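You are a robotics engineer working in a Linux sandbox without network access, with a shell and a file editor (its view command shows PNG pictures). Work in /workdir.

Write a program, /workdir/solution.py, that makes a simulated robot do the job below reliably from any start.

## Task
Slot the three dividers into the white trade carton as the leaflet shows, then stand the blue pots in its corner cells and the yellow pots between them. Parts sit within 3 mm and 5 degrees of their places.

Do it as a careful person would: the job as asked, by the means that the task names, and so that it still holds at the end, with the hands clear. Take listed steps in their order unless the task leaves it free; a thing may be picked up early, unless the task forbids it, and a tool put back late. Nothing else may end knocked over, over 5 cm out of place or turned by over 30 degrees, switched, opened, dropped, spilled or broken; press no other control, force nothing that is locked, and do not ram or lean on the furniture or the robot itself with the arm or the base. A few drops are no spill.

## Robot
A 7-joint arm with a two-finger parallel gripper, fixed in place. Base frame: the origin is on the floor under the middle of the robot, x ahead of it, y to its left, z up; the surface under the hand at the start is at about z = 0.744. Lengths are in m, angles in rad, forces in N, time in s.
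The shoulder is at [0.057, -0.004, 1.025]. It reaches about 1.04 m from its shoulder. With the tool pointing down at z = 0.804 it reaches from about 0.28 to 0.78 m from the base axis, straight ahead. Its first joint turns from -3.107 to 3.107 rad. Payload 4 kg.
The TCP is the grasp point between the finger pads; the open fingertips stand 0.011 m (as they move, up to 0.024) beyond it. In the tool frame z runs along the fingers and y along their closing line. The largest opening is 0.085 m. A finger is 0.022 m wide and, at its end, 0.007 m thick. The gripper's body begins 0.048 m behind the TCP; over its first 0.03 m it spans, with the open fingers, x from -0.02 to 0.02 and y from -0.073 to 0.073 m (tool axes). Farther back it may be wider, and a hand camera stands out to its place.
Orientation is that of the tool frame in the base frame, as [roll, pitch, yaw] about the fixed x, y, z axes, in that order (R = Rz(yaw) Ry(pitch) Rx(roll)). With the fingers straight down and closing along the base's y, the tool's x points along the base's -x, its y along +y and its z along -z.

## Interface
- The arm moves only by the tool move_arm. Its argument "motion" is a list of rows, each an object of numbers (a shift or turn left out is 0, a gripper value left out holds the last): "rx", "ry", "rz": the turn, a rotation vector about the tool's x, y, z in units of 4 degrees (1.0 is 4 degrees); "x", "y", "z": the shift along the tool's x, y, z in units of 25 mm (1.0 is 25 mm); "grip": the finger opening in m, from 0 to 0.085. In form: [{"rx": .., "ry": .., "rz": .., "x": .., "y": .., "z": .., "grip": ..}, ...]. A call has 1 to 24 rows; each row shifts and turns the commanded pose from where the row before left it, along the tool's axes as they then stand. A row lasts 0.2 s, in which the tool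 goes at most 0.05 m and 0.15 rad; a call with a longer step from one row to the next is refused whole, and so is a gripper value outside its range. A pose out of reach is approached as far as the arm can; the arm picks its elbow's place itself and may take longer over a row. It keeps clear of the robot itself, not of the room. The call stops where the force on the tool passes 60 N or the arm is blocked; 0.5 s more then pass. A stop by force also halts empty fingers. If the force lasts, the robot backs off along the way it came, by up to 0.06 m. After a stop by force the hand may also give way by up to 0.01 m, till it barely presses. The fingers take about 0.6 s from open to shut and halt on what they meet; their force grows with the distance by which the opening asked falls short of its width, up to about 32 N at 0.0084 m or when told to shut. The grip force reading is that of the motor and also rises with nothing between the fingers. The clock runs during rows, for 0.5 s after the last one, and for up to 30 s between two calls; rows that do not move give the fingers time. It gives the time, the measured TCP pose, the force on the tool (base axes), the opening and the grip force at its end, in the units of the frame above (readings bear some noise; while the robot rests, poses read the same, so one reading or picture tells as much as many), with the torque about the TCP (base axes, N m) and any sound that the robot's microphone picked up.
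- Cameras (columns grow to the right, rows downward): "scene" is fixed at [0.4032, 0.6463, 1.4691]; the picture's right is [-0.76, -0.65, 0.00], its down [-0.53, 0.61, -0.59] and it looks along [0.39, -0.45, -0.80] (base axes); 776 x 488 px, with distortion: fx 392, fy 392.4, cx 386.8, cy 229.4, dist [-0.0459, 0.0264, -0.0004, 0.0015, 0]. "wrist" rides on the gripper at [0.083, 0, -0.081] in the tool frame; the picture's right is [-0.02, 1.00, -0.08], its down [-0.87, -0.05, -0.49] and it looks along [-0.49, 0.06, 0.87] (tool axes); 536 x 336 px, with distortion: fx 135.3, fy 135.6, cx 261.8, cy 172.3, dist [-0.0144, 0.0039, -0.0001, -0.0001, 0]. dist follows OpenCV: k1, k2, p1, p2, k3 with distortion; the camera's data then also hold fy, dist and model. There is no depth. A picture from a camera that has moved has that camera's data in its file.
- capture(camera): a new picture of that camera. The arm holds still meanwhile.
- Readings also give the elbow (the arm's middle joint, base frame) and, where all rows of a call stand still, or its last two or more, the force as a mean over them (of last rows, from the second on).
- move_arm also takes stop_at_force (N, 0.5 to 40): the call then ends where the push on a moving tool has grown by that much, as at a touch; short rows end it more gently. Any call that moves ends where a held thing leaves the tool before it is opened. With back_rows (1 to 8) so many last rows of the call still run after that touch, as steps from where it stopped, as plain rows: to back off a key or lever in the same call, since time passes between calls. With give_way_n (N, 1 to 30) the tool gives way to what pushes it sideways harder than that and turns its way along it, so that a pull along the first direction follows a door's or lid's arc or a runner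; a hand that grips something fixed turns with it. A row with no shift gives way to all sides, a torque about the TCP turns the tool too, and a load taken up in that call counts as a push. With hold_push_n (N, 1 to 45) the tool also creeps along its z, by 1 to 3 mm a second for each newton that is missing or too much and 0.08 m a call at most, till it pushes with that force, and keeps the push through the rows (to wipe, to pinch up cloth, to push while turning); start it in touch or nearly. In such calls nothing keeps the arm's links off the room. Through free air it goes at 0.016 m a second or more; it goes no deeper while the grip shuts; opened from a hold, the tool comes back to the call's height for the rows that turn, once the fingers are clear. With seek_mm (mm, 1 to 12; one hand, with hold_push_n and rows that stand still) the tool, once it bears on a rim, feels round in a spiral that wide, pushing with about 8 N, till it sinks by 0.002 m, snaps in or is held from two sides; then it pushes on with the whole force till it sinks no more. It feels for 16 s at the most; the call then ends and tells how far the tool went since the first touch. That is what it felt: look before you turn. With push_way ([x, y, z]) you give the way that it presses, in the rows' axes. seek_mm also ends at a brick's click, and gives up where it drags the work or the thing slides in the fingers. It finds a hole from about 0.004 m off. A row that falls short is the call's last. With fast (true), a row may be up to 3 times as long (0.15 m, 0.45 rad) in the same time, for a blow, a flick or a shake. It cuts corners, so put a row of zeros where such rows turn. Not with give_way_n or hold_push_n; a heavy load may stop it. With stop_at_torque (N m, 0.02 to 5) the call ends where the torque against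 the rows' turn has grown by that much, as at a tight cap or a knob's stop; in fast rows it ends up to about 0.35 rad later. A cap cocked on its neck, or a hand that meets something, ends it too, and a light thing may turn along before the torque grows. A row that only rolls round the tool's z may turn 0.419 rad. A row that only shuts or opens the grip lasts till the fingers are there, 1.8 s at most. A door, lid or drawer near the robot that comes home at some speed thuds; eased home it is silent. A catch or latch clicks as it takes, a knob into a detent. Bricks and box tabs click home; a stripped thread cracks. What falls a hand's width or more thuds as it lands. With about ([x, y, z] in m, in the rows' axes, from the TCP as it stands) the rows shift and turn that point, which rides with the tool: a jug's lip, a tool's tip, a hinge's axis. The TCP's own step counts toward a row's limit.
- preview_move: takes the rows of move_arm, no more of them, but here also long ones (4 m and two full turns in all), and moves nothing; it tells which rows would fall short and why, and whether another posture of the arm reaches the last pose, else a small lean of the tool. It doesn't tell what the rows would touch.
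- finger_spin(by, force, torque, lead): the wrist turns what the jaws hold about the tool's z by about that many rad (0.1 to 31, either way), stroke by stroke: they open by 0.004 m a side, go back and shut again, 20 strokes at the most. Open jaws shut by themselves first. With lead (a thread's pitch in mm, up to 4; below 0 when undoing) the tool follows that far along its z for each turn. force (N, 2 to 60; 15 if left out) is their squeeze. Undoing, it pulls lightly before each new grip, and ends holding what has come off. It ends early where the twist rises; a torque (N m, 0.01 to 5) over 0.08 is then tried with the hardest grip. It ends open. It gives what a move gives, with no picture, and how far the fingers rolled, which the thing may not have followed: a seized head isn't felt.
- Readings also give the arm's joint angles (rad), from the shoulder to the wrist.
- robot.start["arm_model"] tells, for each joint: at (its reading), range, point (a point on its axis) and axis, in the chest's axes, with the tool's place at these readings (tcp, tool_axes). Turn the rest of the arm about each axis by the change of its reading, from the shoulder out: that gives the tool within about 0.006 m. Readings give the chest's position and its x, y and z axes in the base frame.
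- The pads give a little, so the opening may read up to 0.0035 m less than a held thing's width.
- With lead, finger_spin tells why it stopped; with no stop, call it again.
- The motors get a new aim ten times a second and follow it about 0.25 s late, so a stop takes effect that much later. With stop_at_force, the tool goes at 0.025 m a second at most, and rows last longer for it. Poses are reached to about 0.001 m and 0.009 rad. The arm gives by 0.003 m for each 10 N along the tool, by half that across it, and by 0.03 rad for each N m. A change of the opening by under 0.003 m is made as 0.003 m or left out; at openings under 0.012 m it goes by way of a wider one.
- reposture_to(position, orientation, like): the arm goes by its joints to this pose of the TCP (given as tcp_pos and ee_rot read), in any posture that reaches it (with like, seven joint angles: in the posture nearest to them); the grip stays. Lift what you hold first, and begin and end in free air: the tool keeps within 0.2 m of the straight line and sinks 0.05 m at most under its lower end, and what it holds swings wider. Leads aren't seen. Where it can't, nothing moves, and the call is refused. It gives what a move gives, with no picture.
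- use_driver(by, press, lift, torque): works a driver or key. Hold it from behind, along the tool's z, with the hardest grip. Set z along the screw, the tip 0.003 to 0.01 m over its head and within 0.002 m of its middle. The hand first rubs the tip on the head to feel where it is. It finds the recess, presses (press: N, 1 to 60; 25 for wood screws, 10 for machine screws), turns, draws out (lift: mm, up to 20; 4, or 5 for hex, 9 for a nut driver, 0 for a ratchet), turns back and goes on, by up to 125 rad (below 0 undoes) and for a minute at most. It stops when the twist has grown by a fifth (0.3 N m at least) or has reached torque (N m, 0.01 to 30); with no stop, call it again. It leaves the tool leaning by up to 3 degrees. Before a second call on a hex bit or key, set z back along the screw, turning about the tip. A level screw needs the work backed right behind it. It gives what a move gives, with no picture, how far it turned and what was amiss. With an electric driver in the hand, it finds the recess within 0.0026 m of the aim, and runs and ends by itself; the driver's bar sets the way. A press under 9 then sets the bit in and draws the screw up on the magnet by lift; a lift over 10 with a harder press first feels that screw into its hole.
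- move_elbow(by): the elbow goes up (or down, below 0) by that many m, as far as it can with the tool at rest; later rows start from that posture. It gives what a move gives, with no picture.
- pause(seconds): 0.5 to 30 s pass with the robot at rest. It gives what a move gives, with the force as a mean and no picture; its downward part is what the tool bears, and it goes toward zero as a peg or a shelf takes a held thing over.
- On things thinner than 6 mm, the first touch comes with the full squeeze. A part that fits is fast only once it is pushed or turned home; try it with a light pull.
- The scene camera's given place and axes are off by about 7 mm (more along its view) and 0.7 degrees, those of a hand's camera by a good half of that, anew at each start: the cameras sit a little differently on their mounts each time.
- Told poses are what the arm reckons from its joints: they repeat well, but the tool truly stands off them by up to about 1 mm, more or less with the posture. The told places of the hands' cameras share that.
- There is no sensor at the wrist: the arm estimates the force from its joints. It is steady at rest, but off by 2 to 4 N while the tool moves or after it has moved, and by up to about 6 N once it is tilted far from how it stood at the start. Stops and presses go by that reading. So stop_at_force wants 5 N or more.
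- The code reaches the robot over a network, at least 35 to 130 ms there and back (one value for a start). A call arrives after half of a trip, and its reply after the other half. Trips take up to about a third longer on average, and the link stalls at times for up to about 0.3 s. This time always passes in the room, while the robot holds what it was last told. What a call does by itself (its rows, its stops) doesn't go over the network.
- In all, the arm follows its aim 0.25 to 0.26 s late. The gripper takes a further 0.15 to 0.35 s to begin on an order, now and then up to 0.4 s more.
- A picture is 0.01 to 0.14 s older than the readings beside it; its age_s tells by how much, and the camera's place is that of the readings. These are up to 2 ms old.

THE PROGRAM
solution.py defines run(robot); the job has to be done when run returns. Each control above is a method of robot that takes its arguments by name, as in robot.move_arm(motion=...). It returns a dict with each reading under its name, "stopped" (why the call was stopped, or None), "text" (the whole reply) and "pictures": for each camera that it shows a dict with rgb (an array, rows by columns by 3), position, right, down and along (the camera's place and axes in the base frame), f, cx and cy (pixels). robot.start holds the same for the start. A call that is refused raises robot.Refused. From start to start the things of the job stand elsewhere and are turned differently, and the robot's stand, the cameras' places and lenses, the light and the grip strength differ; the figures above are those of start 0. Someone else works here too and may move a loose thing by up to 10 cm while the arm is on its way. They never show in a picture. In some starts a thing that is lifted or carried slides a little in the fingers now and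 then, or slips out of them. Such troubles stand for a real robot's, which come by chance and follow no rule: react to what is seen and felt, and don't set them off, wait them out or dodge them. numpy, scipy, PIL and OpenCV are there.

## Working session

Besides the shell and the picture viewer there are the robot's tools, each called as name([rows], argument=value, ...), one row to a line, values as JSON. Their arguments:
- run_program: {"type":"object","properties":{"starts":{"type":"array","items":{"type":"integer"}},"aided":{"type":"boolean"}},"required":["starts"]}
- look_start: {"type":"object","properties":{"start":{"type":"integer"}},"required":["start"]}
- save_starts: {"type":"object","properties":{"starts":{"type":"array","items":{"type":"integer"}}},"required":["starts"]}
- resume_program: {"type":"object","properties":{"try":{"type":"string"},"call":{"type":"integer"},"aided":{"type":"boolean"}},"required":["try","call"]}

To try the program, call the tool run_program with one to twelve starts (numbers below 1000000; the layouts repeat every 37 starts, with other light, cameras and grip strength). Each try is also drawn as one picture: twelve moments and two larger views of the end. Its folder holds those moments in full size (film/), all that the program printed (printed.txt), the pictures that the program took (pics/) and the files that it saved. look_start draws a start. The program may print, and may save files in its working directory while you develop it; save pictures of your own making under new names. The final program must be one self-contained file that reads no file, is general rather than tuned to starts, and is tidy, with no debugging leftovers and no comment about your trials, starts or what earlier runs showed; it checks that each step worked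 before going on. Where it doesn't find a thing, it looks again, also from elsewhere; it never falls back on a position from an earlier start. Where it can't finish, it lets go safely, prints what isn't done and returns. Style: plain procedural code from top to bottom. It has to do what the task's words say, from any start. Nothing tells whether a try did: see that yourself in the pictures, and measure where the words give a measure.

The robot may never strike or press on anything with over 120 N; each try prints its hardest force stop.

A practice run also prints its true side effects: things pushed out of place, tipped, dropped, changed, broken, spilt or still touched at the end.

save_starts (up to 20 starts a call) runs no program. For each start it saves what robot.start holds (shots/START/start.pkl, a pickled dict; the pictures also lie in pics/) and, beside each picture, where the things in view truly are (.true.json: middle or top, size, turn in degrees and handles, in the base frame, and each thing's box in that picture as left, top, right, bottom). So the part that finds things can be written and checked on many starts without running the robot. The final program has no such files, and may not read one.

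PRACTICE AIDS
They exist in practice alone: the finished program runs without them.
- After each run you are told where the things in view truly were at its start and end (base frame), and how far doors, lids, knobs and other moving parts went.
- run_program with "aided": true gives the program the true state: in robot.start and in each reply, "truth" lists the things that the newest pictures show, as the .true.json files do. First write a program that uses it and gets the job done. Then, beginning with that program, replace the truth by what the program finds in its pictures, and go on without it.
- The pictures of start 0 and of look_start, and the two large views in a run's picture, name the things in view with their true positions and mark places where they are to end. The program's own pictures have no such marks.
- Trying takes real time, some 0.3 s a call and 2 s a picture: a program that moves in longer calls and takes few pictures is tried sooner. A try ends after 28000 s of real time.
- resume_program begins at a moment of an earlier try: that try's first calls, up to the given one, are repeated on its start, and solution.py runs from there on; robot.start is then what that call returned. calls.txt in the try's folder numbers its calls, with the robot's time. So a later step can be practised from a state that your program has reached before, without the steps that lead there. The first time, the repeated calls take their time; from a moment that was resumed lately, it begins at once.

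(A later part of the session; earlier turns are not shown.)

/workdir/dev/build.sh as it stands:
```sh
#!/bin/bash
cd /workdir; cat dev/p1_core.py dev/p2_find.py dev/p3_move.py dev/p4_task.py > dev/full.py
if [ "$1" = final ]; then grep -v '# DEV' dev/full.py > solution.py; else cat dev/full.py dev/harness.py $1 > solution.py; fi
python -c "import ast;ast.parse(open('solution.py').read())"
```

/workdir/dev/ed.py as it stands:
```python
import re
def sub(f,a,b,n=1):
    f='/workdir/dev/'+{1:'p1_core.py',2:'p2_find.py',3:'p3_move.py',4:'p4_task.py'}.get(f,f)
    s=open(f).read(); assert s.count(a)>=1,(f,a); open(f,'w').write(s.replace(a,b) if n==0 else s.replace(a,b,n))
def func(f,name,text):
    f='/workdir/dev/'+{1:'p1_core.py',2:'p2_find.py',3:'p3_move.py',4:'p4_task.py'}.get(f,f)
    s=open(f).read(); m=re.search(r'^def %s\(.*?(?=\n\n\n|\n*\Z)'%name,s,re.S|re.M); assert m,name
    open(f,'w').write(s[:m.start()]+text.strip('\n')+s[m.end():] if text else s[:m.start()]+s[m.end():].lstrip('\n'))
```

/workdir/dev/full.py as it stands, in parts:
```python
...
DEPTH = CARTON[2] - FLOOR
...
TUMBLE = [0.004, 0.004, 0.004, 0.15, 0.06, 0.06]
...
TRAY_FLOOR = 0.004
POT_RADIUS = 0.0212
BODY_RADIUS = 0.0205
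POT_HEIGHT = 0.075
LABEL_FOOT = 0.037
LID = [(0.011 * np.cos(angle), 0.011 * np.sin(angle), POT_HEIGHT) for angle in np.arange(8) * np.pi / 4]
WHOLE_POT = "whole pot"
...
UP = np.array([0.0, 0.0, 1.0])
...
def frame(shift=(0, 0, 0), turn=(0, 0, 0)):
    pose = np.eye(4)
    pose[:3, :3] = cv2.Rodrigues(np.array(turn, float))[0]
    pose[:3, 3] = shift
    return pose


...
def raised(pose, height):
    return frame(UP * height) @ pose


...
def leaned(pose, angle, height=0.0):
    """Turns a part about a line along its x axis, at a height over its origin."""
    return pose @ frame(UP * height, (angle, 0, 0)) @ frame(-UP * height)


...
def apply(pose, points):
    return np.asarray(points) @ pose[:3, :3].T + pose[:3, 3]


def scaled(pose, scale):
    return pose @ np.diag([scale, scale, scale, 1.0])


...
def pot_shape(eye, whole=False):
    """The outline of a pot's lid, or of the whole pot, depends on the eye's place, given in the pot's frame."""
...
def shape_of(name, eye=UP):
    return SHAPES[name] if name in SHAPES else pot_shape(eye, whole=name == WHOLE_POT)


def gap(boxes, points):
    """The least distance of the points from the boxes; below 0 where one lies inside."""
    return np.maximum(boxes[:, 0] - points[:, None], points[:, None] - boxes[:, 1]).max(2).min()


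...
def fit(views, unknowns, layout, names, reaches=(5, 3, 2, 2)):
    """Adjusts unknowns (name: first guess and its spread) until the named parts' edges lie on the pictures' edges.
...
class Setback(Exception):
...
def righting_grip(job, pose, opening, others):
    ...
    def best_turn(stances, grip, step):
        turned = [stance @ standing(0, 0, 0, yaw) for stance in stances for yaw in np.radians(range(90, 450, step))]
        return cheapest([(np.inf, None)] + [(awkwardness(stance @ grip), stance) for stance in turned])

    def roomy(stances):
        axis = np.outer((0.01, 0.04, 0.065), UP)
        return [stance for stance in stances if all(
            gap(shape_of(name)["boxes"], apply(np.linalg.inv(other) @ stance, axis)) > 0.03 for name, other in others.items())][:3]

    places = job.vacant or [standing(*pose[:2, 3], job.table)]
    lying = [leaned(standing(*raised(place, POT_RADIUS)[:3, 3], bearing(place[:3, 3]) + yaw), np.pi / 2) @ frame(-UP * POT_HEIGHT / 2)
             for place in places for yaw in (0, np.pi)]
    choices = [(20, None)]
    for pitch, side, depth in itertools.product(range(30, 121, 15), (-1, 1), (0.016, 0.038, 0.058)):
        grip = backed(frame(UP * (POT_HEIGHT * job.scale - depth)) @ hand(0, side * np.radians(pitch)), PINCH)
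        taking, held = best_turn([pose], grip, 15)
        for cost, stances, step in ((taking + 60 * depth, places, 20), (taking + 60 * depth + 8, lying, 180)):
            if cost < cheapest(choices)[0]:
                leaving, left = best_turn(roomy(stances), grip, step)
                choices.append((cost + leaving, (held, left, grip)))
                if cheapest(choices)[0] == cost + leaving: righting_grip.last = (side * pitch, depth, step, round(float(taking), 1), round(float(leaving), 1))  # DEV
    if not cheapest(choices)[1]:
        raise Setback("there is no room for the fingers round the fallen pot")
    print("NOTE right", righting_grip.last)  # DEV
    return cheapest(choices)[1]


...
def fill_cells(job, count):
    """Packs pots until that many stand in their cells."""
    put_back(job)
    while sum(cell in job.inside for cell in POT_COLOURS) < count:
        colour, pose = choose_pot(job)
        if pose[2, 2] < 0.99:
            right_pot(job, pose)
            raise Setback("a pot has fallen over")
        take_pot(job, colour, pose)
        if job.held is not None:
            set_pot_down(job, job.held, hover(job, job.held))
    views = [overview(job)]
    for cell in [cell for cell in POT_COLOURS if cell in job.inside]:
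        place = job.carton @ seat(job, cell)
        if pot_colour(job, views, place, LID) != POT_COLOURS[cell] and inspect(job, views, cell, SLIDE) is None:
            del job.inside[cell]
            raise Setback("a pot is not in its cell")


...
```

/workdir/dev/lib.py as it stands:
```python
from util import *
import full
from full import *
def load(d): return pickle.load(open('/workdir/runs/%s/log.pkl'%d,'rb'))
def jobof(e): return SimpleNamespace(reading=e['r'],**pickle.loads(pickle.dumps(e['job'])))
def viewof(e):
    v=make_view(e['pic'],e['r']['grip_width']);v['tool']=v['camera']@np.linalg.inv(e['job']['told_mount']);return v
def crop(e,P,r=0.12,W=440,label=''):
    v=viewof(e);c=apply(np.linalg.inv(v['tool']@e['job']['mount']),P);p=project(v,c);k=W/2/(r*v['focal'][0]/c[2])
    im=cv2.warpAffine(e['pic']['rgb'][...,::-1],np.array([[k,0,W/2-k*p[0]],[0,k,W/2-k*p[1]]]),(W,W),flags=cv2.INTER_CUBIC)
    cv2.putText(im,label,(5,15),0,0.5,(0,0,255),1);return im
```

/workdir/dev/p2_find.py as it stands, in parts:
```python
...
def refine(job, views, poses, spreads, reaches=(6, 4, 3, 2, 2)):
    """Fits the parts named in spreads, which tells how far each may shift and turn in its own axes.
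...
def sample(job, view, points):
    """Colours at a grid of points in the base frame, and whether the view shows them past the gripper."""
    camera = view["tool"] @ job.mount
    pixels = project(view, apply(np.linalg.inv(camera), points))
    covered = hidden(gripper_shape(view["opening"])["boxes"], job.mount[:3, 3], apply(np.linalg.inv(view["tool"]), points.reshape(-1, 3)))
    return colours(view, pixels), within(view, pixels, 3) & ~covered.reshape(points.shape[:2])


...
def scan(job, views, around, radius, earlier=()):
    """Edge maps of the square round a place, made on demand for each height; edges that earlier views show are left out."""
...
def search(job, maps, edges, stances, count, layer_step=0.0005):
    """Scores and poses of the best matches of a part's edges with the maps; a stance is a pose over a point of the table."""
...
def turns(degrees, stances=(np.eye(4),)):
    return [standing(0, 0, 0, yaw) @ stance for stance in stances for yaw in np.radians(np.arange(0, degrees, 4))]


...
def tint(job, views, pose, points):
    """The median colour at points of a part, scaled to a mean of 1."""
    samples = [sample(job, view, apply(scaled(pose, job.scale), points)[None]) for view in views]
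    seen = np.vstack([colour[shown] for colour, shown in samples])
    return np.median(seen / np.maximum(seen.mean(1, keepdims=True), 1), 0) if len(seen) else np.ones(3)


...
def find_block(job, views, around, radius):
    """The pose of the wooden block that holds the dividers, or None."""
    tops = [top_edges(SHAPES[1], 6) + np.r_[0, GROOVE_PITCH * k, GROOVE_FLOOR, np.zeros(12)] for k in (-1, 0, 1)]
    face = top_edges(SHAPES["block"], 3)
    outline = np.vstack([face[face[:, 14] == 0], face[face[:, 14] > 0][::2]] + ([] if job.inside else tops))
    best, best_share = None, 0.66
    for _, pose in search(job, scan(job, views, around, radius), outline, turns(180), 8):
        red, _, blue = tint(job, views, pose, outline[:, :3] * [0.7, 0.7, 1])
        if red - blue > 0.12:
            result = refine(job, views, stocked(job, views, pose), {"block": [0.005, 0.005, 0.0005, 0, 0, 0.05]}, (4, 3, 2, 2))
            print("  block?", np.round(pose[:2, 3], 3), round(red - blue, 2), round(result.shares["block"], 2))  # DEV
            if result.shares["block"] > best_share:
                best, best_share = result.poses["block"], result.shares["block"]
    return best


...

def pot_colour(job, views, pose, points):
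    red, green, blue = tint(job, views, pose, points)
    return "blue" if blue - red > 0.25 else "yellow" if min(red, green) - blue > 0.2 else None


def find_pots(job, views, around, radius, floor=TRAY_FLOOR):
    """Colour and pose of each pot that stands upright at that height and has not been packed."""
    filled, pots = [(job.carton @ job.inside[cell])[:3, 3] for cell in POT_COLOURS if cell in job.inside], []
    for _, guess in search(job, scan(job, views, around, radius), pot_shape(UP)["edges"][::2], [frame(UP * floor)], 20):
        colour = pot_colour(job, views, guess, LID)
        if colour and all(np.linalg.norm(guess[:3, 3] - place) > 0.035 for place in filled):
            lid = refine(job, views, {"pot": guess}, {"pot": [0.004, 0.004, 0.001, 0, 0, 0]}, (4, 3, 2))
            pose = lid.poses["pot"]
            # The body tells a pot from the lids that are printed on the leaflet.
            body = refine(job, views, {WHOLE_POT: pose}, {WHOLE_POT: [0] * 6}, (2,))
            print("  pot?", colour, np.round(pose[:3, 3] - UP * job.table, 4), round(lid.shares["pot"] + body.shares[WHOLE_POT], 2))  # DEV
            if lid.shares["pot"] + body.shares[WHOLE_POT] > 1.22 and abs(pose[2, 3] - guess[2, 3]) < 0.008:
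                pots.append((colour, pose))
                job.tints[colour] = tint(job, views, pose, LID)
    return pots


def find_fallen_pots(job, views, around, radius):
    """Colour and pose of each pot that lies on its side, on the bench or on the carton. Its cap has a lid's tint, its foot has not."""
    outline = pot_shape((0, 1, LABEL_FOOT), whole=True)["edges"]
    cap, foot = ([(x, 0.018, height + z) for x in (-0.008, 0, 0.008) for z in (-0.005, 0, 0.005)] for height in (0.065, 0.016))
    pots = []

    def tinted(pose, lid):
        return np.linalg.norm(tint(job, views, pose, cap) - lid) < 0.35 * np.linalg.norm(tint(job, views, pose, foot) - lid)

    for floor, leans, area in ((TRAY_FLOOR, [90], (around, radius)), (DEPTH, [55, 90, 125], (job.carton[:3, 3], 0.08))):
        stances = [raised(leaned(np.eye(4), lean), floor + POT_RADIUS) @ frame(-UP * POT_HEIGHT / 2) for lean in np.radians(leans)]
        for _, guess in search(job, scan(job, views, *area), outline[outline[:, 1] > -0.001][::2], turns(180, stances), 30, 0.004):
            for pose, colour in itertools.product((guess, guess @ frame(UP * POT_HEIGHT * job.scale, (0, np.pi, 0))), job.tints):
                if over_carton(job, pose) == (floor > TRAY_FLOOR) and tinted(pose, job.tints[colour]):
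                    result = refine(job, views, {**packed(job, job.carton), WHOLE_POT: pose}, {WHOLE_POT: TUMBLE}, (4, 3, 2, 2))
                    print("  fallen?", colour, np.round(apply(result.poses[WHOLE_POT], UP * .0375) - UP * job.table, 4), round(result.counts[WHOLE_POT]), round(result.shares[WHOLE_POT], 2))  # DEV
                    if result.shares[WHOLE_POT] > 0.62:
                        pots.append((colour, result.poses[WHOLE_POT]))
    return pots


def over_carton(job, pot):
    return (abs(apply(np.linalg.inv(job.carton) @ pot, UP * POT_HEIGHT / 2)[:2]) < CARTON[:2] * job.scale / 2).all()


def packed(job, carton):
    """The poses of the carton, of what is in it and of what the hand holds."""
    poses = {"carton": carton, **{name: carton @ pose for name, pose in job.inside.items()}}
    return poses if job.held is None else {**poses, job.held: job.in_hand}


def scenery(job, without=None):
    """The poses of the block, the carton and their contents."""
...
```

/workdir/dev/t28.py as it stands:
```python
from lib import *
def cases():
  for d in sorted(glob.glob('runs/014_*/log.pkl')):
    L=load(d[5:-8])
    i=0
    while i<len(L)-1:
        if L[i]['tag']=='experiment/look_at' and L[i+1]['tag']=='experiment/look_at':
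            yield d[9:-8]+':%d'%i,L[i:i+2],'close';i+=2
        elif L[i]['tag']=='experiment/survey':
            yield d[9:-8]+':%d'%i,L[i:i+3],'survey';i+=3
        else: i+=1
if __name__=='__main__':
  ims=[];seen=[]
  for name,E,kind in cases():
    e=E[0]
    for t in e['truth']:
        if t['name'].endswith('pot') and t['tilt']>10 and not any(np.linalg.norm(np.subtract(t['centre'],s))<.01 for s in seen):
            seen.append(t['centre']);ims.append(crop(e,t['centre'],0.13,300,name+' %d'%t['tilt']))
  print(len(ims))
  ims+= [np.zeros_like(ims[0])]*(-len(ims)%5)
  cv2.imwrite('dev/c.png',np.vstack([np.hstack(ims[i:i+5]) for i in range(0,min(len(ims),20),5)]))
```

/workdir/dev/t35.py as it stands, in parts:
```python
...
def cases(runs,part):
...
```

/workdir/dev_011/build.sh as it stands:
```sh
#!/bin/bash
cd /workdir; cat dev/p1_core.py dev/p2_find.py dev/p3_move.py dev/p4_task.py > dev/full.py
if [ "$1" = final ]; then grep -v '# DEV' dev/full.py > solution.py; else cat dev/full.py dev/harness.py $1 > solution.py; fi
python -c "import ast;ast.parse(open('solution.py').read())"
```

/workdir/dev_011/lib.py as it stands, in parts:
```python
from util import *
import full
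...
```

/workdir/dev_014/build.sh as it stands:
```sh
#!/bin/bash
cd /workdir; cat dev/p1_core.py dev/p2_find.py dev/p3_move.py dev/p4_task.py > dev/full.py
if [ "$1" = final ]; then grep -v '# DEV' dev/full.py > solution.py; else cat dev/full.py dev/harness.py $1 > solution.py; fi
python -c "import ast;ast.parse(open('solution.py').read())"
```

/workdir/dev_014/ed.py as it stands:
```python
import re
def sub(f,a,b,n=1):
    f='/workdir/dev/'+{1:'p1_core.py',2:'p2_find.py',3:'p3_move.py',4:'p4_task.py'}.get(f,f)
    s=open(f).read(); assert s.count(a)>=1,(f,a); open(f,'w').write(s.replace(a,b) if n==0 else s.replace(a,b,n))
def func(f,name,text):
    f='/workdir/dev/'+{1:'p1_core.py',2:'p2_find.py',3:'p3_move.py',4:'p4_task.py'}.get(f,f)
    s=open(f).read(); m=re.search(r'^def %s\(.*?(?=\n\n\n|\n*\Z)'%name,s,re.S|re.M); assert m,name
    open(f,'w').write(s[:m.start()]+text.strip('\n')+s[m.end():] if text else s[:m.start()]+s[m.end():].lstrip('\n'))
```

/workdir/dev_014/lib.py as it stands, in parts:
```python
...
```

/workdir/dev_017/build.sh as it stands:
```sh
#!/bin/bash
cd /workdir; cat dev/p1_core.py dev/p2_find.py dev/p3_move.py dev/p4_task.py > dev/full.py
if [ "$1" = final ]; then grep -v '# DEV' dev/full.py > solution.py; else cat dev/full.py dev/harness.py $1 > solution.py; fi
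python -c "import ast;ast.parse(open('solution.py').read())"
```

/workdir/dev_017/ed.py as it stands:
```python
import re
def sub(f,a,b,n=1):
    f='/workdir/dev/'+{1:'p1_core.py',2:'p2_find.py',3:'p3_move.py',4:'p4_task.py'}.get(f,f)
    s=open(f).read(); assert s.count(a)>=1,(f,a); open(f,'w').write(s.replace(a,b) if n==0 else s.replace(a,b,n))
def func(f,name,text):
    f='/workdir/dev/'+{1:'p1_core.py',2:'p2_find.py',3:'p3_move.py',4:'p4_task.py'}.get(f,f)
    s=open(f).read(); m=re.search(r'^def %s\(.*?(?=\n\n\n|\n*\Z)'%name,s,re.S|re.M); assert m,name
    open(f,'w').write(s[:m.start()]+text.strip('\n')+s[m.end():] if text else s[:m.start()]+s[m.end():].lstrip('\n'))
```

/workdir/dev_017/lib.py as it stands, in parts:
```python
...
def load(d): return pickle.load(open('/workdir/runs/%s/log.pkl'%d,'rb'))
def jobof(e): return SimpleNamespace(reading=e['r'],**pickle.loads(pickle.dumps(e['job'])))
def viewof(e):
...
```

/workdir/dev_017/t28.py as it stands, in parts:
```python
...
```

View /workdir/dev/c.png

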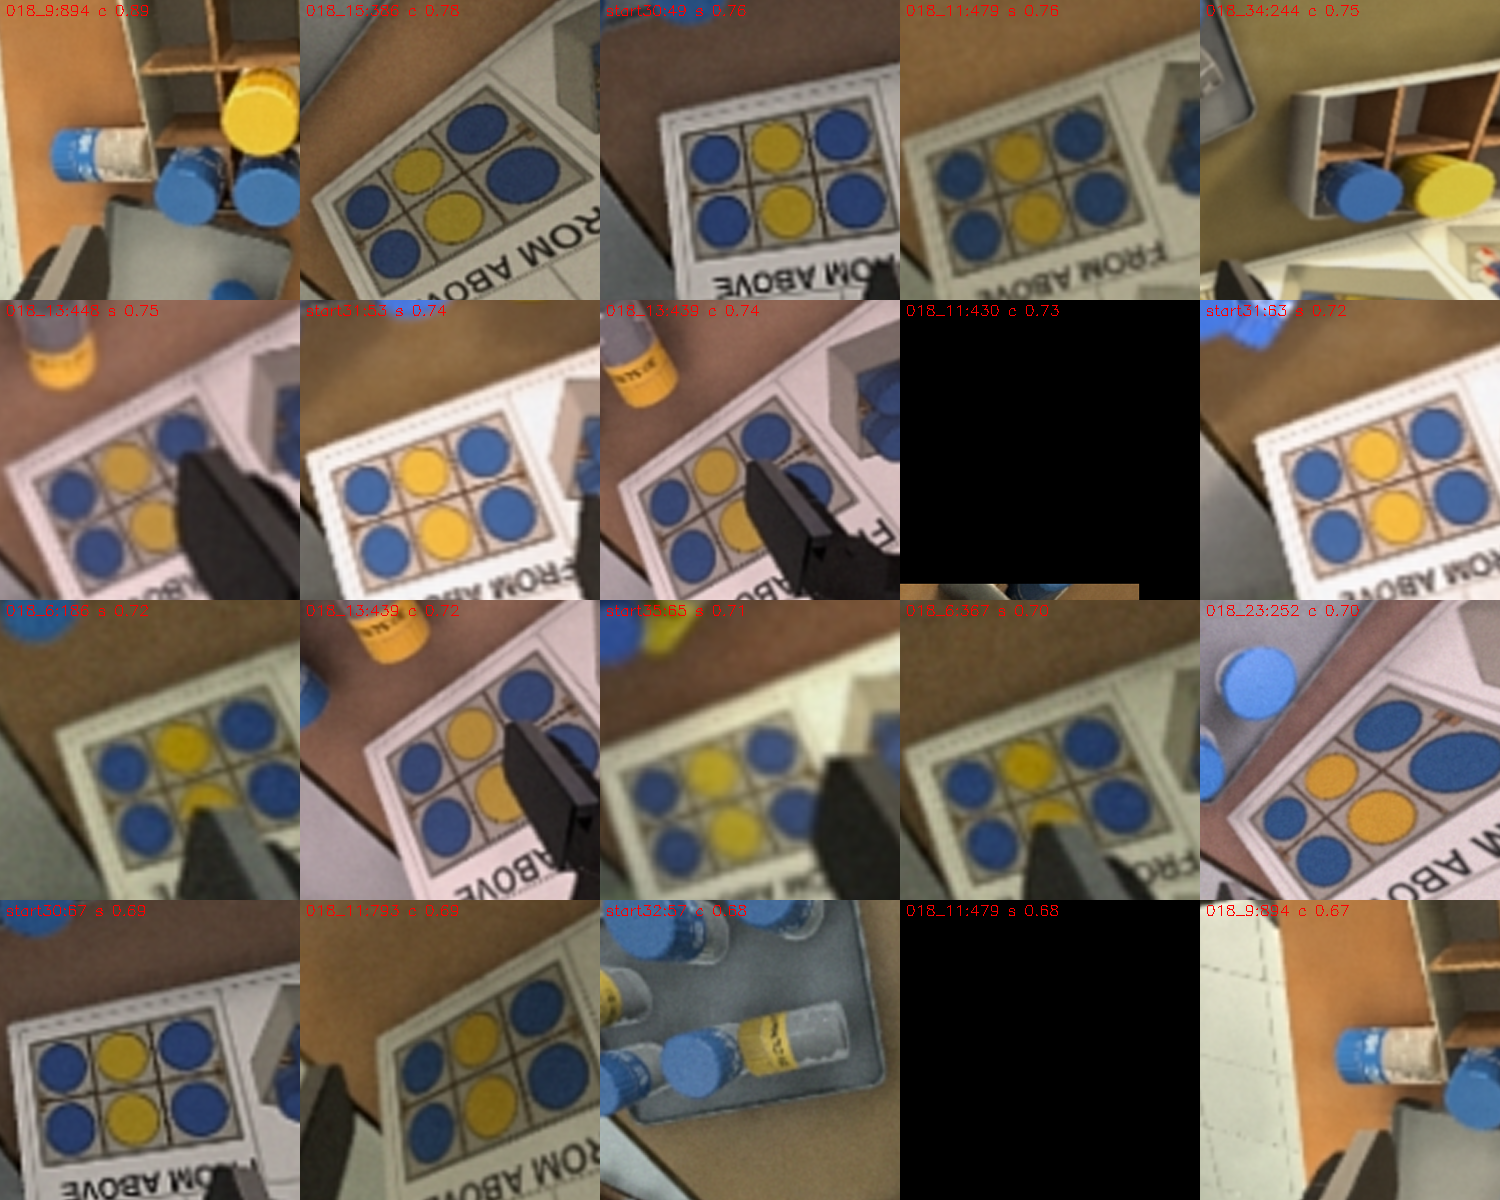

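```bash
cd /workdir; cat > dev/t42.py <<'E'
from t35 import *
import t28,io,contextlib
def allcases(part):
    for name,E,kind in cases(('018',),part):
        if E[0]['n']>170: yield name,E,kind
    for name,E,kind in t28.cases():
        if int(name[5:].split(':')[0])%2==part: yield name,E,kind
if __name__=='__main__':
  old={r[0]:r for r in pickle.load(open('/tmp/fp%s.pkl'%sys.argv[1],'rb'))}
  tints={};R=[]
  _refine=full.refine;got=[]
  def spy(job,views,poses,spreads,*a):
    r=_refine(job,views,poses,spreads,*a)
    if spreads.get(WHOLE_POT) is TUMBLE: got.append((poses[WHOLE_POT],r.poses[WHOLE_POT],r.shares[WHOLE_POT],r.counts[WHOLE_POT],list(fit.tally[WHOLE_POT])))
    return r
  full.refine=spy
  for name,E,kind in allcases(int(sys.argv[1])):
    job=jobof(E[0]);views=[viewof(e) for e in E];_,_,around,T,C,_=old[name]
    job.tints=tints.setdefault(name.split(':')[0],{})
    if name[0]=='s': job.inside={}
    radius=0.55 if kind=='survey' else .16
    got.clear()
    with contextlib.redirect_stdout(io.StringIO()) as f:
        if len(job.tints)<2: find_pots(job,views,around,radius)
        if not any(s>.56 for p,n,s in C): continue
        find_fallen_pots(job,views,around,radius)
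    for v in views: v['image']=v['image'].astype(np.uint8)
    R.append((name,kind,around,T,[g for g in got if g[2]>.55],pickle.loads(pickle.dumps(job)),views))
  pickle.dump(R,open('/tmp/fq%s.pkl'%sys.argv[1],'wb'))
E
python dev/t42.py 0 & python dev/t42.py 1; wait; ls -la /tmp/fq*
```

```text
Still running in the background as job /tmp/bash_jobs.1000/143154aba7c0 (pid 15384).
```

```bash
cd /workdir; cat > dev/t43.py <<'E'
from lib import *
import matplotlib; matplotlib.use('Agg')
import matplotlib.pyplot as plt
E
python dev/t43.py 2>&1 | tail -1
cat > dev/t43.py <<'E'
from lib import *
def data():
  for name,kind,around,T,G,job,views in sum([pickle.load(open('/tmp/fq%d.pkl'%i,'rb')) for i in (0,1)],[]):
    for v in views: v['image']=v['image'].astype(np.float32)
    for g,p,s,n,tal in G:
        c=apply(p,UP*.0375*job.scale);d,t=min(((np.linalg.norm(c-t['centre']),t) for t in T),key=lambda a:a[0])
        yield name,kind,job,views,g,p,s,n,tal,c,d<.015 and t['tilt']>20,d,t
if __name__=='__main__':
  R=[]
  for name,kind,job,views,g,p,s,n,tal,c,true,d,t in data():
    if s<.6: continue
    # points of the axis: whatever the view, they fall on the pot's face
    cap=np.array([(x,y,z) for x in(-.014,0,.014) for y in (0,.007,.014) for z in (.062,.067,.072)])
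    up=np.linalg.inv(p)[:3,2];a=np.arctan2(up[1],up[0])
    def ring(zs,w): return np.array([(.02*np.cos(a+b),.02*np.sin(a+b),z) for b in np.linspace(-w,w,7) for z in zs])
    def cols(P):
        S=[sample(job,v,apply(scaled(p,job.scale),P)[None]) for v in views];C=np.vstack([c[s] for c,s in S]);return C/np.maximum(C.mean(1,keepdims=True),1)
    def frac(P,lid): 
        C=cols(P);return np.mean(np.linalg.norm(C-lid,axis=1)<.4*np.linalg.norm(lid-1)) if len(C) else 0
    fc=max(frac(ring((.06,.066,.072),.8),l) for l in job.tints.values())
    ff=sum(frac(ring((.006,.014,.022,.03),.6),l) for l in job.tints.values())
    pen=min(gap(shape_of(k)['boxes'],apply(np.linalg.inv(scaled(o,job.scale))@p,np.outer((.015,.0375,.06),UP))) for k,o in packed(job,job.carton).items())
    R.append((true,name,kind[0],'C' if over_carton(job,p) else 'b',round(s,2),int(n),len([1 for a,b in tal if b>15]),'z%d'%((c[2]-job.table)*1000),'t%d'%np.degrees(np.arccos(p[2,2])),'cap',round(fc,2),'foot',round(ff,2),'pen',int(pen*1000),'d%d'%(d*1000)))
  pickle.dump(R,open('/tmp/fr.pkl','wb'))
  for tr in (True,False):
    X=[r for r in R if r[0]==tr];print(tr,len(X))
    for lab,i in (('share',4),('n',5),('views',6),('cap',10),('foot',12),('pen',14)):
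        print('  ',lab,np.round(np.percentile([r[i] for r in X],[0,2,5,10,25,50,75,90,95,100]),2))
E
python dev/t43.py
```

```text
ModuleNotFoundError: No module named 'matplotlib'
True 131
   share [0.63 0.65 0.68 0.74 0.81 0.86 0.9  0.93 0.94 0.95]
   n [ 60.   79.4  84.   92.  106.  128.  144.5 159.  168.  216. ]
   views [1. 2. 2. 2. 2. 2. 2. 3. 3. 3.]
   cap [0.57 0.69 0.76 0.85 0.98 1.   1.   1.   1.   1.  ]
   foot [0.   0.   0.   0.   0.   0.   0.   0.   0.   0.23]
   pen [  2.    3.   28.   33.   72.5  98.  146.  212.  235.5 240. ]
False 144
   share [0.6  0.6  0.6  0.61 0.62 0.66 0.69 0.74 0.75 0.89]
   n [ 25.    33.    47.    54.3   67.    98.5  117.25 140.7  156.85 182.  ]
   views [1. 1. 1. 1. 2. 2. 2. 3. 3. 3.]
   cap [0.   0.14 0.32 0.38 0.51 0.66 0.9  1.   1.   1.  ]
   foot [0.   0.   0.   0.   0.4  0.55 0.71 0.81 0.91 1.  ]
   pen [-11.    -7.    -5.7   -2.7   89.   161.5  199.25 231.7  251.7  441.  ]
```

```bash
cd /workdir; python - <<'E'
import pickle
R=pickle.load(open('/tmp/fr.pkl','rb'))
for r in R:
    if (not r[0] and r[12]<.3) or (r[0] and (r[10]-r[12]<.8 or r[14]<15 or r[4]<.7)): print(*r)
E
```

```text
False 018_11:430 c C 0.65 56 2 z71 t92 cap 0.53 foot 0 pen -9 d42
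False 018_11:430 c C 0.73 37 1 z76 t119 cap 0.45 foot 0 pen 7 d57
False 018_11:763 c b 0.62 119 2 z37 t91 cap 0.57 foot 0.0 pen 52 d38
False 018_23:337 c b 0.61 54 1 z76 t118 cap 0.67 foot 0 pen 11 d28
False 018_23:396 c b 0.6 121 2 z27 t82 cap 0.52 foot 0.0 pen 159 d125
True 018_23:570 c C 0.83 89 1 z70 t58 cap 0.95 foot 0.0 pen 14 d1
False 018_6:267 c C 0.61 37 1 z72 t53 cap 1.0 foot 0.18 pen -6 d33
False 018_6:288 c C 0.61 118 2 z72 t88 cap 1.0 foot 0.0 pen -2 d45
False 018_6:331 c C 0.63 72 1 z76 t123 cap 1.0 foot 0.0 pen -6 d47
False 018_6:421 c C 0.6 96 1 z73 t93 cap 1.0 foot 0.0 pen -3 d39
False start34:47 c b 0.63 104 2 z22 t93 cap 0.43 foot 0.0 pen 89 d35
True start34:67 s b 0.76 166 3 z22 t90 cap 0.71 foot 0.0 pen 55 d3
False start8:57 s b 0.63 111 2 z19 t90 cap 1.0 foot 0.16 pen 429 d140
False 018_13:280 c C 0.6 47 1 z74 t50 cap 1.0 foot 0.0 pen -4 d31
True 018_13:328 c b 0.64 168 2 z25 t100 cap 0.98 foot 0.0 pen 142 d5
True 018_13:332 c b 0.65 150 2 z27 t87 cap 1.0 foot 0.0 pen 146 d5
False 018_13:336 c C 0.65 39 1 z73 t125 cap 0.9 foot 0 pen -6 d31
True 018_13:410 c b 0.69 94 2 z24 t90 cap 1.0 foot 0.0 pen 149 d5
True 018_13:443 c b 0.67 112 2 z30 t90 cap 0.92 foot 0.0 pen 237 d7
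True 018_13:495 c b 0.66 143 2 z25 t91 cap 1.0 foot 0.0 pen 147 d5
True 018_13:495 c b 0.66 137 2 z31 t87 cap 0.76 foot 0.0 pen 236 d7
True 018_13:547 c b 0.65 157 2 z28 t93 cap 0.98 foot 0.0 pen 235 d4
False 018_13:726 c C 0.63 25 1 z68 t131 cap 0.95 foot 0 pen -11 d31
False 018_15:269 c C 0.65 141 2 z78 t106 cap 0.98 foot 0.02 pen -7 d42
False 018_15:308 c C 0.61 31 1 z72 t125 cap 0.52 foot 0 pen -6 d32
False 018_15:328 c b 0.62 101 2 z25 t90 cap 0.67 foot 0.02 pen 23 d39
False 018_15:328 c C 0.66 131 2 z79 t97 cap 0.98 foot 0.02 pen -4 d43
True 018_15:333 s b 0.86 99 3 z22 t90 cap 0.75 foot 0.0 pen 60 d1
True 018_15:453 c b 0.9 145 2 z19 t90 cap 0.74 foot 0.0 pen 59 d3
True 018_15:457 c b 0.93 103 2 z20 t87 cap 0.67 foot 0.0 pen 59 d2
True 018_15:576 s b 0.88 83 3 z22 t90 cap 0.63 foot 0.0 pen 60 d1
True 018_34:188 c b 0.63 148 2 z20 t94 cap 0.81 foot 0.0 pen 84 d7
False 018_34:265 c C 0.61 105 2 z84 t85 cap 0.95 foot 0.0 pen 6 d49
True 018_9:268 s b 0.76 133 2 z24 t90 cap 1.0 foot 0.23 pen 98 d1
False 018_9:339 c b 0.84 74 2 z23 t89 cap 0.76 foot 0.0 pen -3 d37
False 018_9:343 c b 0.74 59 2 z23 t91 cap 0.62 foot 0.0 pen -4 d38
True 018_9:351 c b 0.9 147 2 z22 t92 cap 0.74 foot 0.0 pen 86 d1
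False 018_9:476 c C 0.6 164 2 z83 t83 cap 0.95 foot 0.18 pen 8 d50
True 018_9:886 c b 0.9 103 2 z23 t92 cap 0.76 foot 0.0 pen 28 d4
False 018_9:886 c b 0.87 58 2 z24 t89 cap 0.67 foot 0.0 pen -2 d39
False 018_9:894 c b 0.89 52 2 z24 t89 cap 0.71 foot 0.0 pen -2 d39
True start27:59 c b 0.89 156 2 z30 t78 cap 0.57 foot 0.0 pen 171 d0
False start27:59 c b 0.61 182 2 z37 t92 cap 0.62 foot 0.0 pen 195 d33
False start35:45 s b 0.63 54 2 z32 t81 cap 0.65 foot 0.21 pen 216 d175
True start35:53 c b 0.94 105 2 z20 t92 cap 0.95 foot 0.0 pen 2 d2
True start35:55 s b 0.85 122 3 z20 t90 cap 1.0 foot 0.0 pen 3 d1
False start35:55 s b 0.68 55 2 z31 t82 cap 0.69 foot 0.24 pen 217 d176
False start35:55 s b 0.62 33 1 z32 t83 cap 0.86 foot 0.27 pen 250 d240
True start35:58 c b 0.83 74 2 z21 t91 cap 1.0 foot 0.0 pen 3 d1
True start35:65 s b 0.84 121 3 z20 t90 cap 1.0 foot 0.0 pen 3 d1
False start35:65 s b 0.66 54 2 z32 t82 cap 0.67 foot 0.23 pen 216 d173
```

```bash
cd /workdir/dev; grep -n "tint" p*.py | cut -c1-170; python - <<'E'
from ed import *
func(2,'tint','''
def tints(job, views, pose, points):
    """The colours, scaled to a mean of 1, that the views show at points of a part."""
    samples = [sample(job, view, apply(scaled(pose, job.scale), points)[None]) for view in views]
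    seen = np.vstack([np.ones(3)] + [colour[shown] for colour, shown in samples])
    return seen / np.maximum(seen.mean(1, keepdims=True), 1)
''')
sub(2,'red, _, blue = tint(job, views, pose, outline[:, :3] * [0.7, 0.7, 1])','red, _, blue = np.median(tints(job, views, pose, outline[:, :3] * [0.7, 0.7, 1]), 0)')
func(2,'pot_colour','''
def lid_colour(job, views, pose):
    red, green, blue = np.median(tints(job, views, pose, LID), 0)
    return "blue" if blue - red > 0.25 else "yellow" if min(red, green) - blue > 0.2 else None
''')
sub(2,'pot_colour(job, views, guess, LID)','lid_colour(job, views, guess)')
sub(4,'pot_colour(job, views, place, LID)','lid_colour(job, views, place)')
sub(2,'job.tints[colour] = tint(job, views, pose, LID)','job.lids[colour] = np.median(tints(job, views, pose, LID), 0)')
sub(4,'tints={}','lids={}')
func(2,'find_fallen_pots','''
def find_fallen_pots(job, views, around, radius):
    """Colour and pose of each pot that lies on its side, on the bench or on the carton."""
    def painted(pose, heights, lid):
        points = [(BODY_RADIUS * np.sin(a), BODY_RADIUS * np.cos(a), height) for a in np.linspace(-0.7, 0.7, 7) for height in heights]
        return np.mean(np.linalg.norm(tints(job, views, pose, points) - lid, axis=1) < 0.4 * np.linalg.norm(lid - 1))

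    def likeness(pose, colour):
        """1 where the cap has that lid's tint and the foot is clear."""
        foot = sum(painted(pose, (0.006, 0.014, 0.022, 0.03), lid) for lid in job.lids.values())
        return painted(pose, (0.06, 0.066, 0.072), job.lids[colour]) - 3 * foot

    outline = pot_shape((0, 1, LABEL_FOOT), whole=True)["edges"]
    others, pots = packed(job, job.carton), []
    for floor, leans, area in ((TRAY_FLOOR, [90], (around, radius)), (DEPTH, [55, 90, 125], (job.carton[:3, 3], 0.08))):
        stances = [raised(leaned(np.eye(4), lean), floor + POT_RADIUS) @ frame(-UP * POT_HEIGHT / 2) for lean in np.radians(leans)]
        for _, guess in search(job, scan(job, views, *area), outline[outline[:, 1] > -0.001][::2], turns(180, stances), 30, 0.004):
            for pose, colour in itertools.product((guess, guess @ frame(UP * POT_HEIGHT * job.scale, (0, np.pi, 0))), job.lids):
                if over_carton(job, pose) == (floor > TRAY_FLOOR) and likeness(pose, colour) > 0.2:
                    result = refine(job, views, {**others, WHOLE_POT: pose}, {WHOLE_POT: TUMBLE}, (4, 3, 2, 2))
                    found = result.poses[WHOLE_POT]
                    print("  fallen?", colour, np.round(apply(found, UP * .0375) - UP * job.table, 4), round(likeness(found, colour), 2), round(result.counts[WHOLE_POT]), round(result.shares[WHOLE_POT], 2))  # DEV
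                    if result.shares[WHOLE_POT] > 0.63 and likeness(found, colour) > 0.55 and room_round(job, found, others) > 0:
                        pots.append((colour, found))
    return pots


def room_round(job, pot, others):
    """How far a pot's axis stays from the other parts."""
    axis = apply(pot, np.outer((0.012, 0.038, 0.063), UP))
    return min(gap(shape_of(name)["boxes"], apply(np.linalg.inv(scaled(pose, job.scale)), axis)) for name, pose in others.items())
''')
sub(4,'''    def roomy(stances):
        axis = np.outer((0.01, 0.04, 0.065), UP)
        return [stance for stance in stances if all(
            gap(shape_of(name)["boxes"], apply(np.linalg.inv(other) @ stance, axis)) > 0.03 for name, other in others.items())][:3]

''','')
sub(4,'best_turn(roomy(stances), grip, step)','best_turn([stance for stance in stances if room_round(job, stance, others) > 0.03][:3], grip, step)')
E
cd ..; dev/build.sh; cat > dev/t44.py <<'E'
from t43 import *
R=[]
for name,kind,job,views,g,p,s,n,tal,c,true,d,t in data():
    def painted(pose, heights, lid):
        points = [(BODY_RADIUS * np.sin(a), BODY_RADIUS * np.cos(a), height) for a in np.linspace(-0.7, 0.7, 7) for height in heights]
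        return np.mean(np.linalg.norm(tints(job, views, pose, points) - lid, axis=1) < 0.4 * np.linalg.norm(lid - 1))
    def likeness(pose):
        foot = sum(painted(pose, (0.006, 0.014, 0.022, 0.03), lid) for lid in job.tints.values())
        return max(painted(pose, (0.06, 0.066, 0.072), l) for l in job.tints.values()) - 3 * foot
    ok=likeness(g)>.2 and s>.63 and likeness(p)>.55 and room_round(job,p,packed(job,job.carton))>0
    if ok!=true: print(true,name,kind,round(s,2),int(n),round(likeness(g),2),round(likeness(p),2),round(room_round(job,p,packed(job,job.carton)),3))
E
python dev/t44.py
```

```text
p2_find.py:112:def tint(job, views, pose, points):
p2_find.py:140:        red, _, blue = tint(job, views, pose, outline[:, :3] * [0.7, 0.7, 1])
p2_find.py:191:    red, green, blue = tint(job, views, pose, points)
p2_find.py:208:                job.tints[colour] = tint(job, views, pose, LID)
p2_find.py:213:    """Colour and pose of each pot that lies on its side, on the bench or on the carton. Its cap has a lid's tint, its foot has not."""
p2_find.py:218:    def tinted(pose, lid):
p2_find.py:219:        return np.linalg.norm(tint(job, views, pose, cap) - lid) < 0.35 * np.linalg.norm(tint(job, views, pose, foot) - lid)
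p2_find.py:224:            for pose, colour in itertools.product((guess, guess @ frame(UP * POT_HEIGHT * job.scale, (0, np.pi, 0))), job.tints):
p2_find.py:225:                if over_carton(job, pose) == (floor > TRAY_FLOOR) and tinted(pose, job.tints[colour]):
p4_task.py:537:                          carton=None, inside={}, stock={}, stock_views=[], pots=[], tints={}, vacant=[], astray={},
True 018_23:529 close 0.56 89 0.5 0.95 0.012
True 018_23:680 close 0.57 103 0.95 0.86 0.009
True start32:77 survey 0.58 68 -0.0 0.31 0.238
True 018_13:471 close 0.59 98 0.98 0.98 0.149
True 018_13:519 close 0.57 145 0.93 0.91 0.145
True 018_13:547 close 0.56 122 0.95 0.91 0.146
True 018_9:268 survey 0.76 133 0.25 0.29 0.096
True 018_9:476 close 0.58 152 0.66 0.54 0.107
True start31:66 close 0.56 140 0.95 0.98 0.104
```

```bash
cd /workdir; dev/build.sh dev/x4.py; df -h /workdir | tail -1; du -sh runs
```

```text
/dev/vda        252G  7.6G   74G  10% /
6.0G	runs
```

run_program(starts=[9,11,13,15,23,34], aided=true)

```text
start 9: the program ran to its end; ended at 888 s after 472 calls; force stops 0; side effects: none; picture: runs/019_start9/film.png
truly, at the start (base frame, m): white trade carton middle [0.608, -0.102, 0.776], turned -88.0 degrees; long divider middle [0.691, 0.173, 0.781], turned 97.0 degrees; short divider middle [0.654, 0.169, 0.781], turned 97.0 degrees; short divider middle [0.618, 0.164, 0.781], turned 97.0 degrees; blue tab pot middle [0.516, -0.25, 0.79], turned -70.0 degrees; blue tab pot middle [0.576, -0.339, 0.79], turned 131.0 degrees; blue tab pot middle [0.563, -0.407, 0.79], turned 115.0 degrees; blue tab pot middle [0.511, -0.316, 0.79], turned -32.0 degrees; yellow sleeve pot middle [0.585, -0.253, 0.79], turned -141.0 degrees;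 yellow sleeve pot middle [0.491, -0.376, 0.79], turned 68.0 degrees; grey pot tray middle [0.535, -0.32, 0.757], turned -105.0 degrees; green knob middle [0.349, -0.471, 0.769], turned 70.0 degrees; trade pack leaflet middle [0.845, -0.266, 0.882], turned -102.0 degrees
truly, at the end (base frame, m): white trade carton middle [0.603, -0.109, 0.776], turned -88.0 degrees; long divider middle [0.603, -0.11, 0.777], turned 92.0 degrees; short divider middle [0.604, -0.134, 0.777], turned 3.0 degrees; short divider middle [0.602, -0.086, 0.777], turned 1.0 degrees; blue tab pot middle [0.63, -0.156, 0.789], turned -63.0 degrees; blue tab pot middle [0.58, -0.158, 0.789], turned 174.0 degrees; blue tab pot middle [0.627, -0.058, 0.789], turned 132.0 degrees; blue tab pot middle [0.578, -0.06, 0.789], turned 72.0 degrees; yellow sleeve pot middle [0.627, -0.108, 0.789], turned -135.0 degrees; yellow sleeve pot middle [0.579, -0.109, 0.789], turned 84.0 degrees; divider block middle [0.655, 0.169, 0.759], turned -83.0 degrees; new heater bar middle [0.7, 0.353, 0.77], turned -141.0 degrees; spares board middle [0.723, 0.372, 0.758], turned -141.0 degrees
truly, parts that move: bag sealer arm turns from 0 (shut) to 108 (open) degrees: 108 at the start, 108 to 108 on the way, 108 at the end

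start 11: the program ran to its end; ended at 950 s after 484 calls; force stops 0; side effects: none; picture: runs/019_start11/film.png
truly, at the start (base frame, m): white trade carton middle [0.55, 0.199, 0.762], turned -94.0 degrees; long divider middle [0.498, 0.447, 0.767], turned 107.0 degrees; short divider middle [0.46, 0.435, 0.767], turned 107.0 degrees; short divider middle [0.422, 0.424, 0.767], turned 107.0 degrees; blue tab pot middle [0.467, 0.016, 0.776], turned 75.0 degrees; blue tab pot middle [0.539, -0.04, 0.776], turned 150.0 degrees; blue tab pot middle [0.567, -0.11, 0.776], turned 102.0 degrees; blue tab pot middle [0.479, -0.059, 0.776], turned -95.0 degrees; yellow sleeve pot middle [0.53, 0.035, 0.776], turned -96.0 degrees; yellow sleeve pot middle [0.492, -0.117, 0.776], turned -29.0 degrees; divider block middle [0.46, 0.435, 0.743], turned -73.0 degrees; new heater bar middle [0.424, 0.613, 0.756], turned -103.0 degrees
truly, at the end (base frame, m): white trade carton middle [0.546, 0.201, 0.762], turned -94.0 degrees; long divider middle [0.546, 0.202, 0.763], turned 86.0 degrees; short divider middle [0.544, 0.176, 0.763], turned 176.0 degrees; short divider middle [0.548, 0.228, 0.763], turned 175.0 degrees; blue tab pot middle [0.568, 0.147, 0.776], turned 46.0 degrees; blue tab pot middle [0.576, 0.251, 0.776], turned -107.0 degrees; blue tab pot middle [0.516, 0.15, 0.776], turned 133.0 degrees; blue tab pot middle [0.524, 0.255, 0.776], turned 110.0 degrees; yellow sleeve pot middle [0.573, 0.199, 0.776], turned -124.0 degrees; yellow sleeve pot middle [0.52, 0.203, 0.776], turned -48.0 degrees; grey pot tray middle [0.511, -0.044, 0.74], turned -73.0 degrees; trade pack leaflet middle [0.809, 0.132, 0.866], turned -84.0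 degrees; divider block middle [0.46, 0.436, 0.743], turned -73.0 degrees
truly, parts that move: bag sealer arm turns from 0 (shut) to 108 (open) degrees: 108 at the start, 108 to 108 on the way, 108 at the end

start 13: the program ran to its end; ended at 734 s after 438 calls; force stops 0; side effects: none; picture: runs/019_start13/film.png
truly, at the start (base frame, m): white trade carton middle [0.647, 0.296, 0.761], turned -69.0 degrees; long divider middle [0.623, 0.508, 0.766], turned 89.0 degrees; short divider middle [0.584, 0.509, 0.766], turned 89.0 degrees; short divider middle [0.546, 0.509, 0.766], turned 89.0 degrees; blue tab pot middle [0.547, 0.123, 0.775], turned -87.0 degrees; blue tab pot middle [0.633, 0.049, 0.775], turned -134.0 degrees; blue tab pot middle [0.653, -0.035, 0.775], turned -101.0 degrees; blue tab pot middle [0.561, 0.048, 0.775], turned 159.0 degrees; yellow sleeve pot middle [0.639, 0.139, 0.775], turned -53.0 degrees; yellow sleeve pot middle [0.563, -0.039, 0.775], turned 161.0 degrees; grey pot tray middle [0.602, 0.049, 0.74], turned -82.0 degrees
truly, at the end (base frame, m): white trade carton middle [0.645, 0.287, 0.761], turned -69.0 degrees; long divider middle [0.645, 0.287, 0.762], turned 111.0 degrees; short divider middle [0.654, 0.263, 0.762], turned 20.0 degrees; short divider middle [0.636, 0.311, 0.762], turned 20.0 degrees; blue tab pot middle [0.639, 0.23, 0.775], turned -101.0 degrees; blue tab pot middle [0.651, 0.343, 0.775], turned -139.0 degrees; blue tab pot middle [0.603, 0.325, 0.775], turned -95.0 degrees; blue tab pot middle [0.686, 0.248, 0.775], turned -167.0 degrees; yellow sleeve pot middle [0.669, 0.295, 0.775], turned -63.0 degrees; yellow sleeve pot middle [0.622, 0.277, 0.775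], turned 167.0 degrees; grey pot tray middle [0.603, 0.049, 0.74], turned -82.0 degrees; trade pack leaflet middle [0.855, 0.23, 0.866], turned -75.0 degrees; green knob middle [0.524, -0.198, 0.751], turned 92.0 degrees; grid bar middle [0.653, -0.188, 0.754], turned -92.0 degrees

start 15: the program ran to its end; ended at 824 s after 453 calls; force stops 0; side effects: none; picture: runs/019_start15/film.png
truly, at the start (base frame, m): white trade carton middle [0.629, 0.272, 0.762], turned -164.0 degrees; long divider middle [0.559, 0.45, 0.767], turned 91.0 degrees; short divider middle [0.52, 0.449, 0.767], turned 91.0 degrees; short divider middle [0.481, 0.448, 0.767], turned 91.0 degrees; blue tab pot middle [0.62, 0.065, 0.776], turned -178.0 degrees; blue tab pot middle [0.716, 0.006, 0.776], turned -86.0 degrees; blue tab pot middle [0.746, -0.064, 0.776], turned -47.0 degrees; blue tab pot middle [0.625, -0.012, 0.776], turned 27.0 degrees; yellow sleeve pot middle [0.686, 0.072, 0.776], turned -140.0 degrees; yellow sleeve pot middle [0.668, -0.086, 0.776], turned 89.0 degrees; divider block middle [0.52, 0.449, 0.743], turned -89.0 degrees
truly, at the end (base frame, m): white trade carton middle [0.64, 0.269, 0.762], turned -164.0 degrees; long divider middle [0.639, 0.27, 0.763], turned 16.0 degrees; short divider middle [0.614, 0.262, 0.763], turned 106.0 degrees; short divider middle [0.664, 0.277, 0.763], turned 106.0 degrees; blue tab pot middle [0.598, 0.23, 0.775], turned 173.0 degrees; blue tab pot middle [0.697, 0.26, 0.775], turned -96.0 degrees; blue tab pot middle [0.583, 0.281, 0.775], turned 17.0 degrees; blue tab pot middle [0.681, 0.309, 0.775], turned 15.0 degrees; yellow sleeve pot middle [0.647, 0.245, 0.775], turned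 -147.0 degrees; yellow sleeve pot middle [0.633, 0.294, 0.775], turned 90.0 degrees; grey pot tray middle [0.673, -0.005, 0.741], turned -70.0 degrees; trade pack leaflet middle [0.892, 0.151, 0.866], turned -78.0 degrees; divider block middle [0.52, 0.449, 0.743], turned -89.0 degrees

start 23: the program ran to its end; ended at 1884 s after 818 calls; force stops 0; side effects: none; picture: runs/019_start23/film.png
truly, at the start (base frame, m): white trade carton middle [0.615, 0.229, 0.764], turned -79.0 degrees; long divider middle [0.515, 0.472, 0.768], turned 86.0 degrees; short divider middle [0.478, 0.475, 0.768], turned 86.0 degrees; short divider middle [0.441, 0.478, 0.768], turned 86.0 degrees; blue tab pot middle [0.621, 0.071, 0.777], turned 119.0 degrees; blue tab pot middle [0.696, 0.001, 0.777], turned 165.0 degrees; blue tab pot middle [0.702, -0.065, 0.777], turned 44.0 degrees; blue tab pot middle [0.623, -0.013, 0.777], turned 12.0 degrees; yellow sleeve pot middle [0.68, 0.075, 0.777], turned -50.0 degrees; yellow sleeve pot middle [0.62, -0.079, 0.777], turned -65.0 degrees; green knob middle [0.434, -0.228, 0.756], turned 97.0 degrees; yellow clamp strip middle [0.485, -0.338, 0.76], turned -173.0 degrees; comb board middle [0.445, -0.317, 0.746], turned -83.0 degrees; black comb middle [0.41, -0.346, 0.755], turned -173.0 degrees; grid bar middle [0.578, -0.362, 0.759], turned -90.0 degrees; grid bar middle [0.62, -0.362, 0.759], turned -90.0 degrees
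truly, at the end (base frame, m): white trade carton middle [0.609, 0.224, 0.764], turned -79.0 degrees; long divider middle [0.61, 0.225, 0.765], turned 101.0 degrees; short divider middle [0.614, 0.201, 0.765], turned 3.0 degrees; short divider middle [0.605, 0.249, 0.765], turned -3.0 degrees; blue tab pot middle [0.738, 0.089, 0.77], turned -91.0 degrees; blue tab pot middle [0.642, 0.18, 0.777], turned 153.0 degrees; blue tab pot middle [0.624, 0.277, 0.777], turned 42.0 degrees; blue tab pot middle [0.598, 0.168, 0.777], turned -45.0 degrees; yellow sleeve pot middle [0.634, 0.225, 0.777], turned -55.0 degrees; yellow sleeve pot middle [0.581, 0.228, 0.777], turned -66.0 degrees; grey pot tray middle [0.661, 0.003, 0.744], turned -83.0 degrees; trade pack leaflet middle [0.86, 0.116, 0.87], turned -88.0 degrees

start 34: the program ran to its end; ended at 1550 s after 650 calls; force stops 0; side effects: none; picture: runs/019_start34/film.png
truly, at the start (base frame, m): white trade carton middle [0.538, 0.31, 0.773], turned -94.0 degrees; long divider middle [0.509, 0.518, 0.778], turned 105.0 degrees; short divider middle [0.472, 0.508, 0.778], turned 105.0 degrees; short divider middle [0.435, 0.498, 0.778], turned 105.0 degrees; blue tab pot middle [0.401, 0.148, 0.786], turned 167.0 degrees; blue tab pot middle [0.484, 0.098, 0.786], turned -117.0 degrees; blue tab pot middle [0.496, 0.007, 0.786], turned 92.0 degrees; blue tab pot middle [0.414, 0.077, 0.786], turned -131.0 degrees; yellow sleeve pot middle [0.459, 0.181, 0.786], turned -27.0 degrees; yellow sleeve pot middle [0.418, -0.007, 0.786], turned 128.0 degrees; divider block middle [0.472, 0.508, 0.755], turned -75.0 degrees; new heater bar middle [0.396, 0.703, 0.767], turned -64.0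 degrees
truly, at the end (base frame, m): white trade carton middle [0.534, 0.309, 0.773], turned -94.0 degrees; long divider middle [0.534, 0.309, 0.774], turned 86.0 degrees; short divider middle [0.532, 0.284, 0.774], turned 170.0 degrees; short divider middle [0.536, 0.335, 0.774], turned 176.0 degrees; blue tab pot middle [0.505, 0.259, 0.786], turned -152.0 degrees; blue tab pot middle [0.424, 0.303, 0.783], turned -27.0 degrees; blue tab pot middle [0.556, 0.257, 0.786], turned 62.0 degrees; blue tab pot middle [0.563, 0.356, 0.786], turned 40.0 degrees; yellow sleeve pot middle [0.509, 0.311, 0.786], turned 23.0 degrees; yellow sleeve pot middle [0.558, 0.307, 0.786], turned 108.0 degrees; grey pot tray middle [0.448, 0.081, 0.752], turned -75.0 degrees; trade pack leaflet middle [0.742, 0.263, 0.878], turned -78.0 degrees; green knob middle [0.411, -0.165, 0.764], turned 104.0 degrees; grid bar middle [0.666, -0.175, 0.767], turned -67.0 degrees; grid bar middle [0.626, -0.192, 0.767], turned -67.0 degrees; grid bar middle [0.589, -0.208, 0.767], turned -67.0 degrees
truly, parts that move: bag sealer arm turns from 0 (shut) to 108 (open) degrees: 108 at the start, 108 to 108 on the way, 108 at the end
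```

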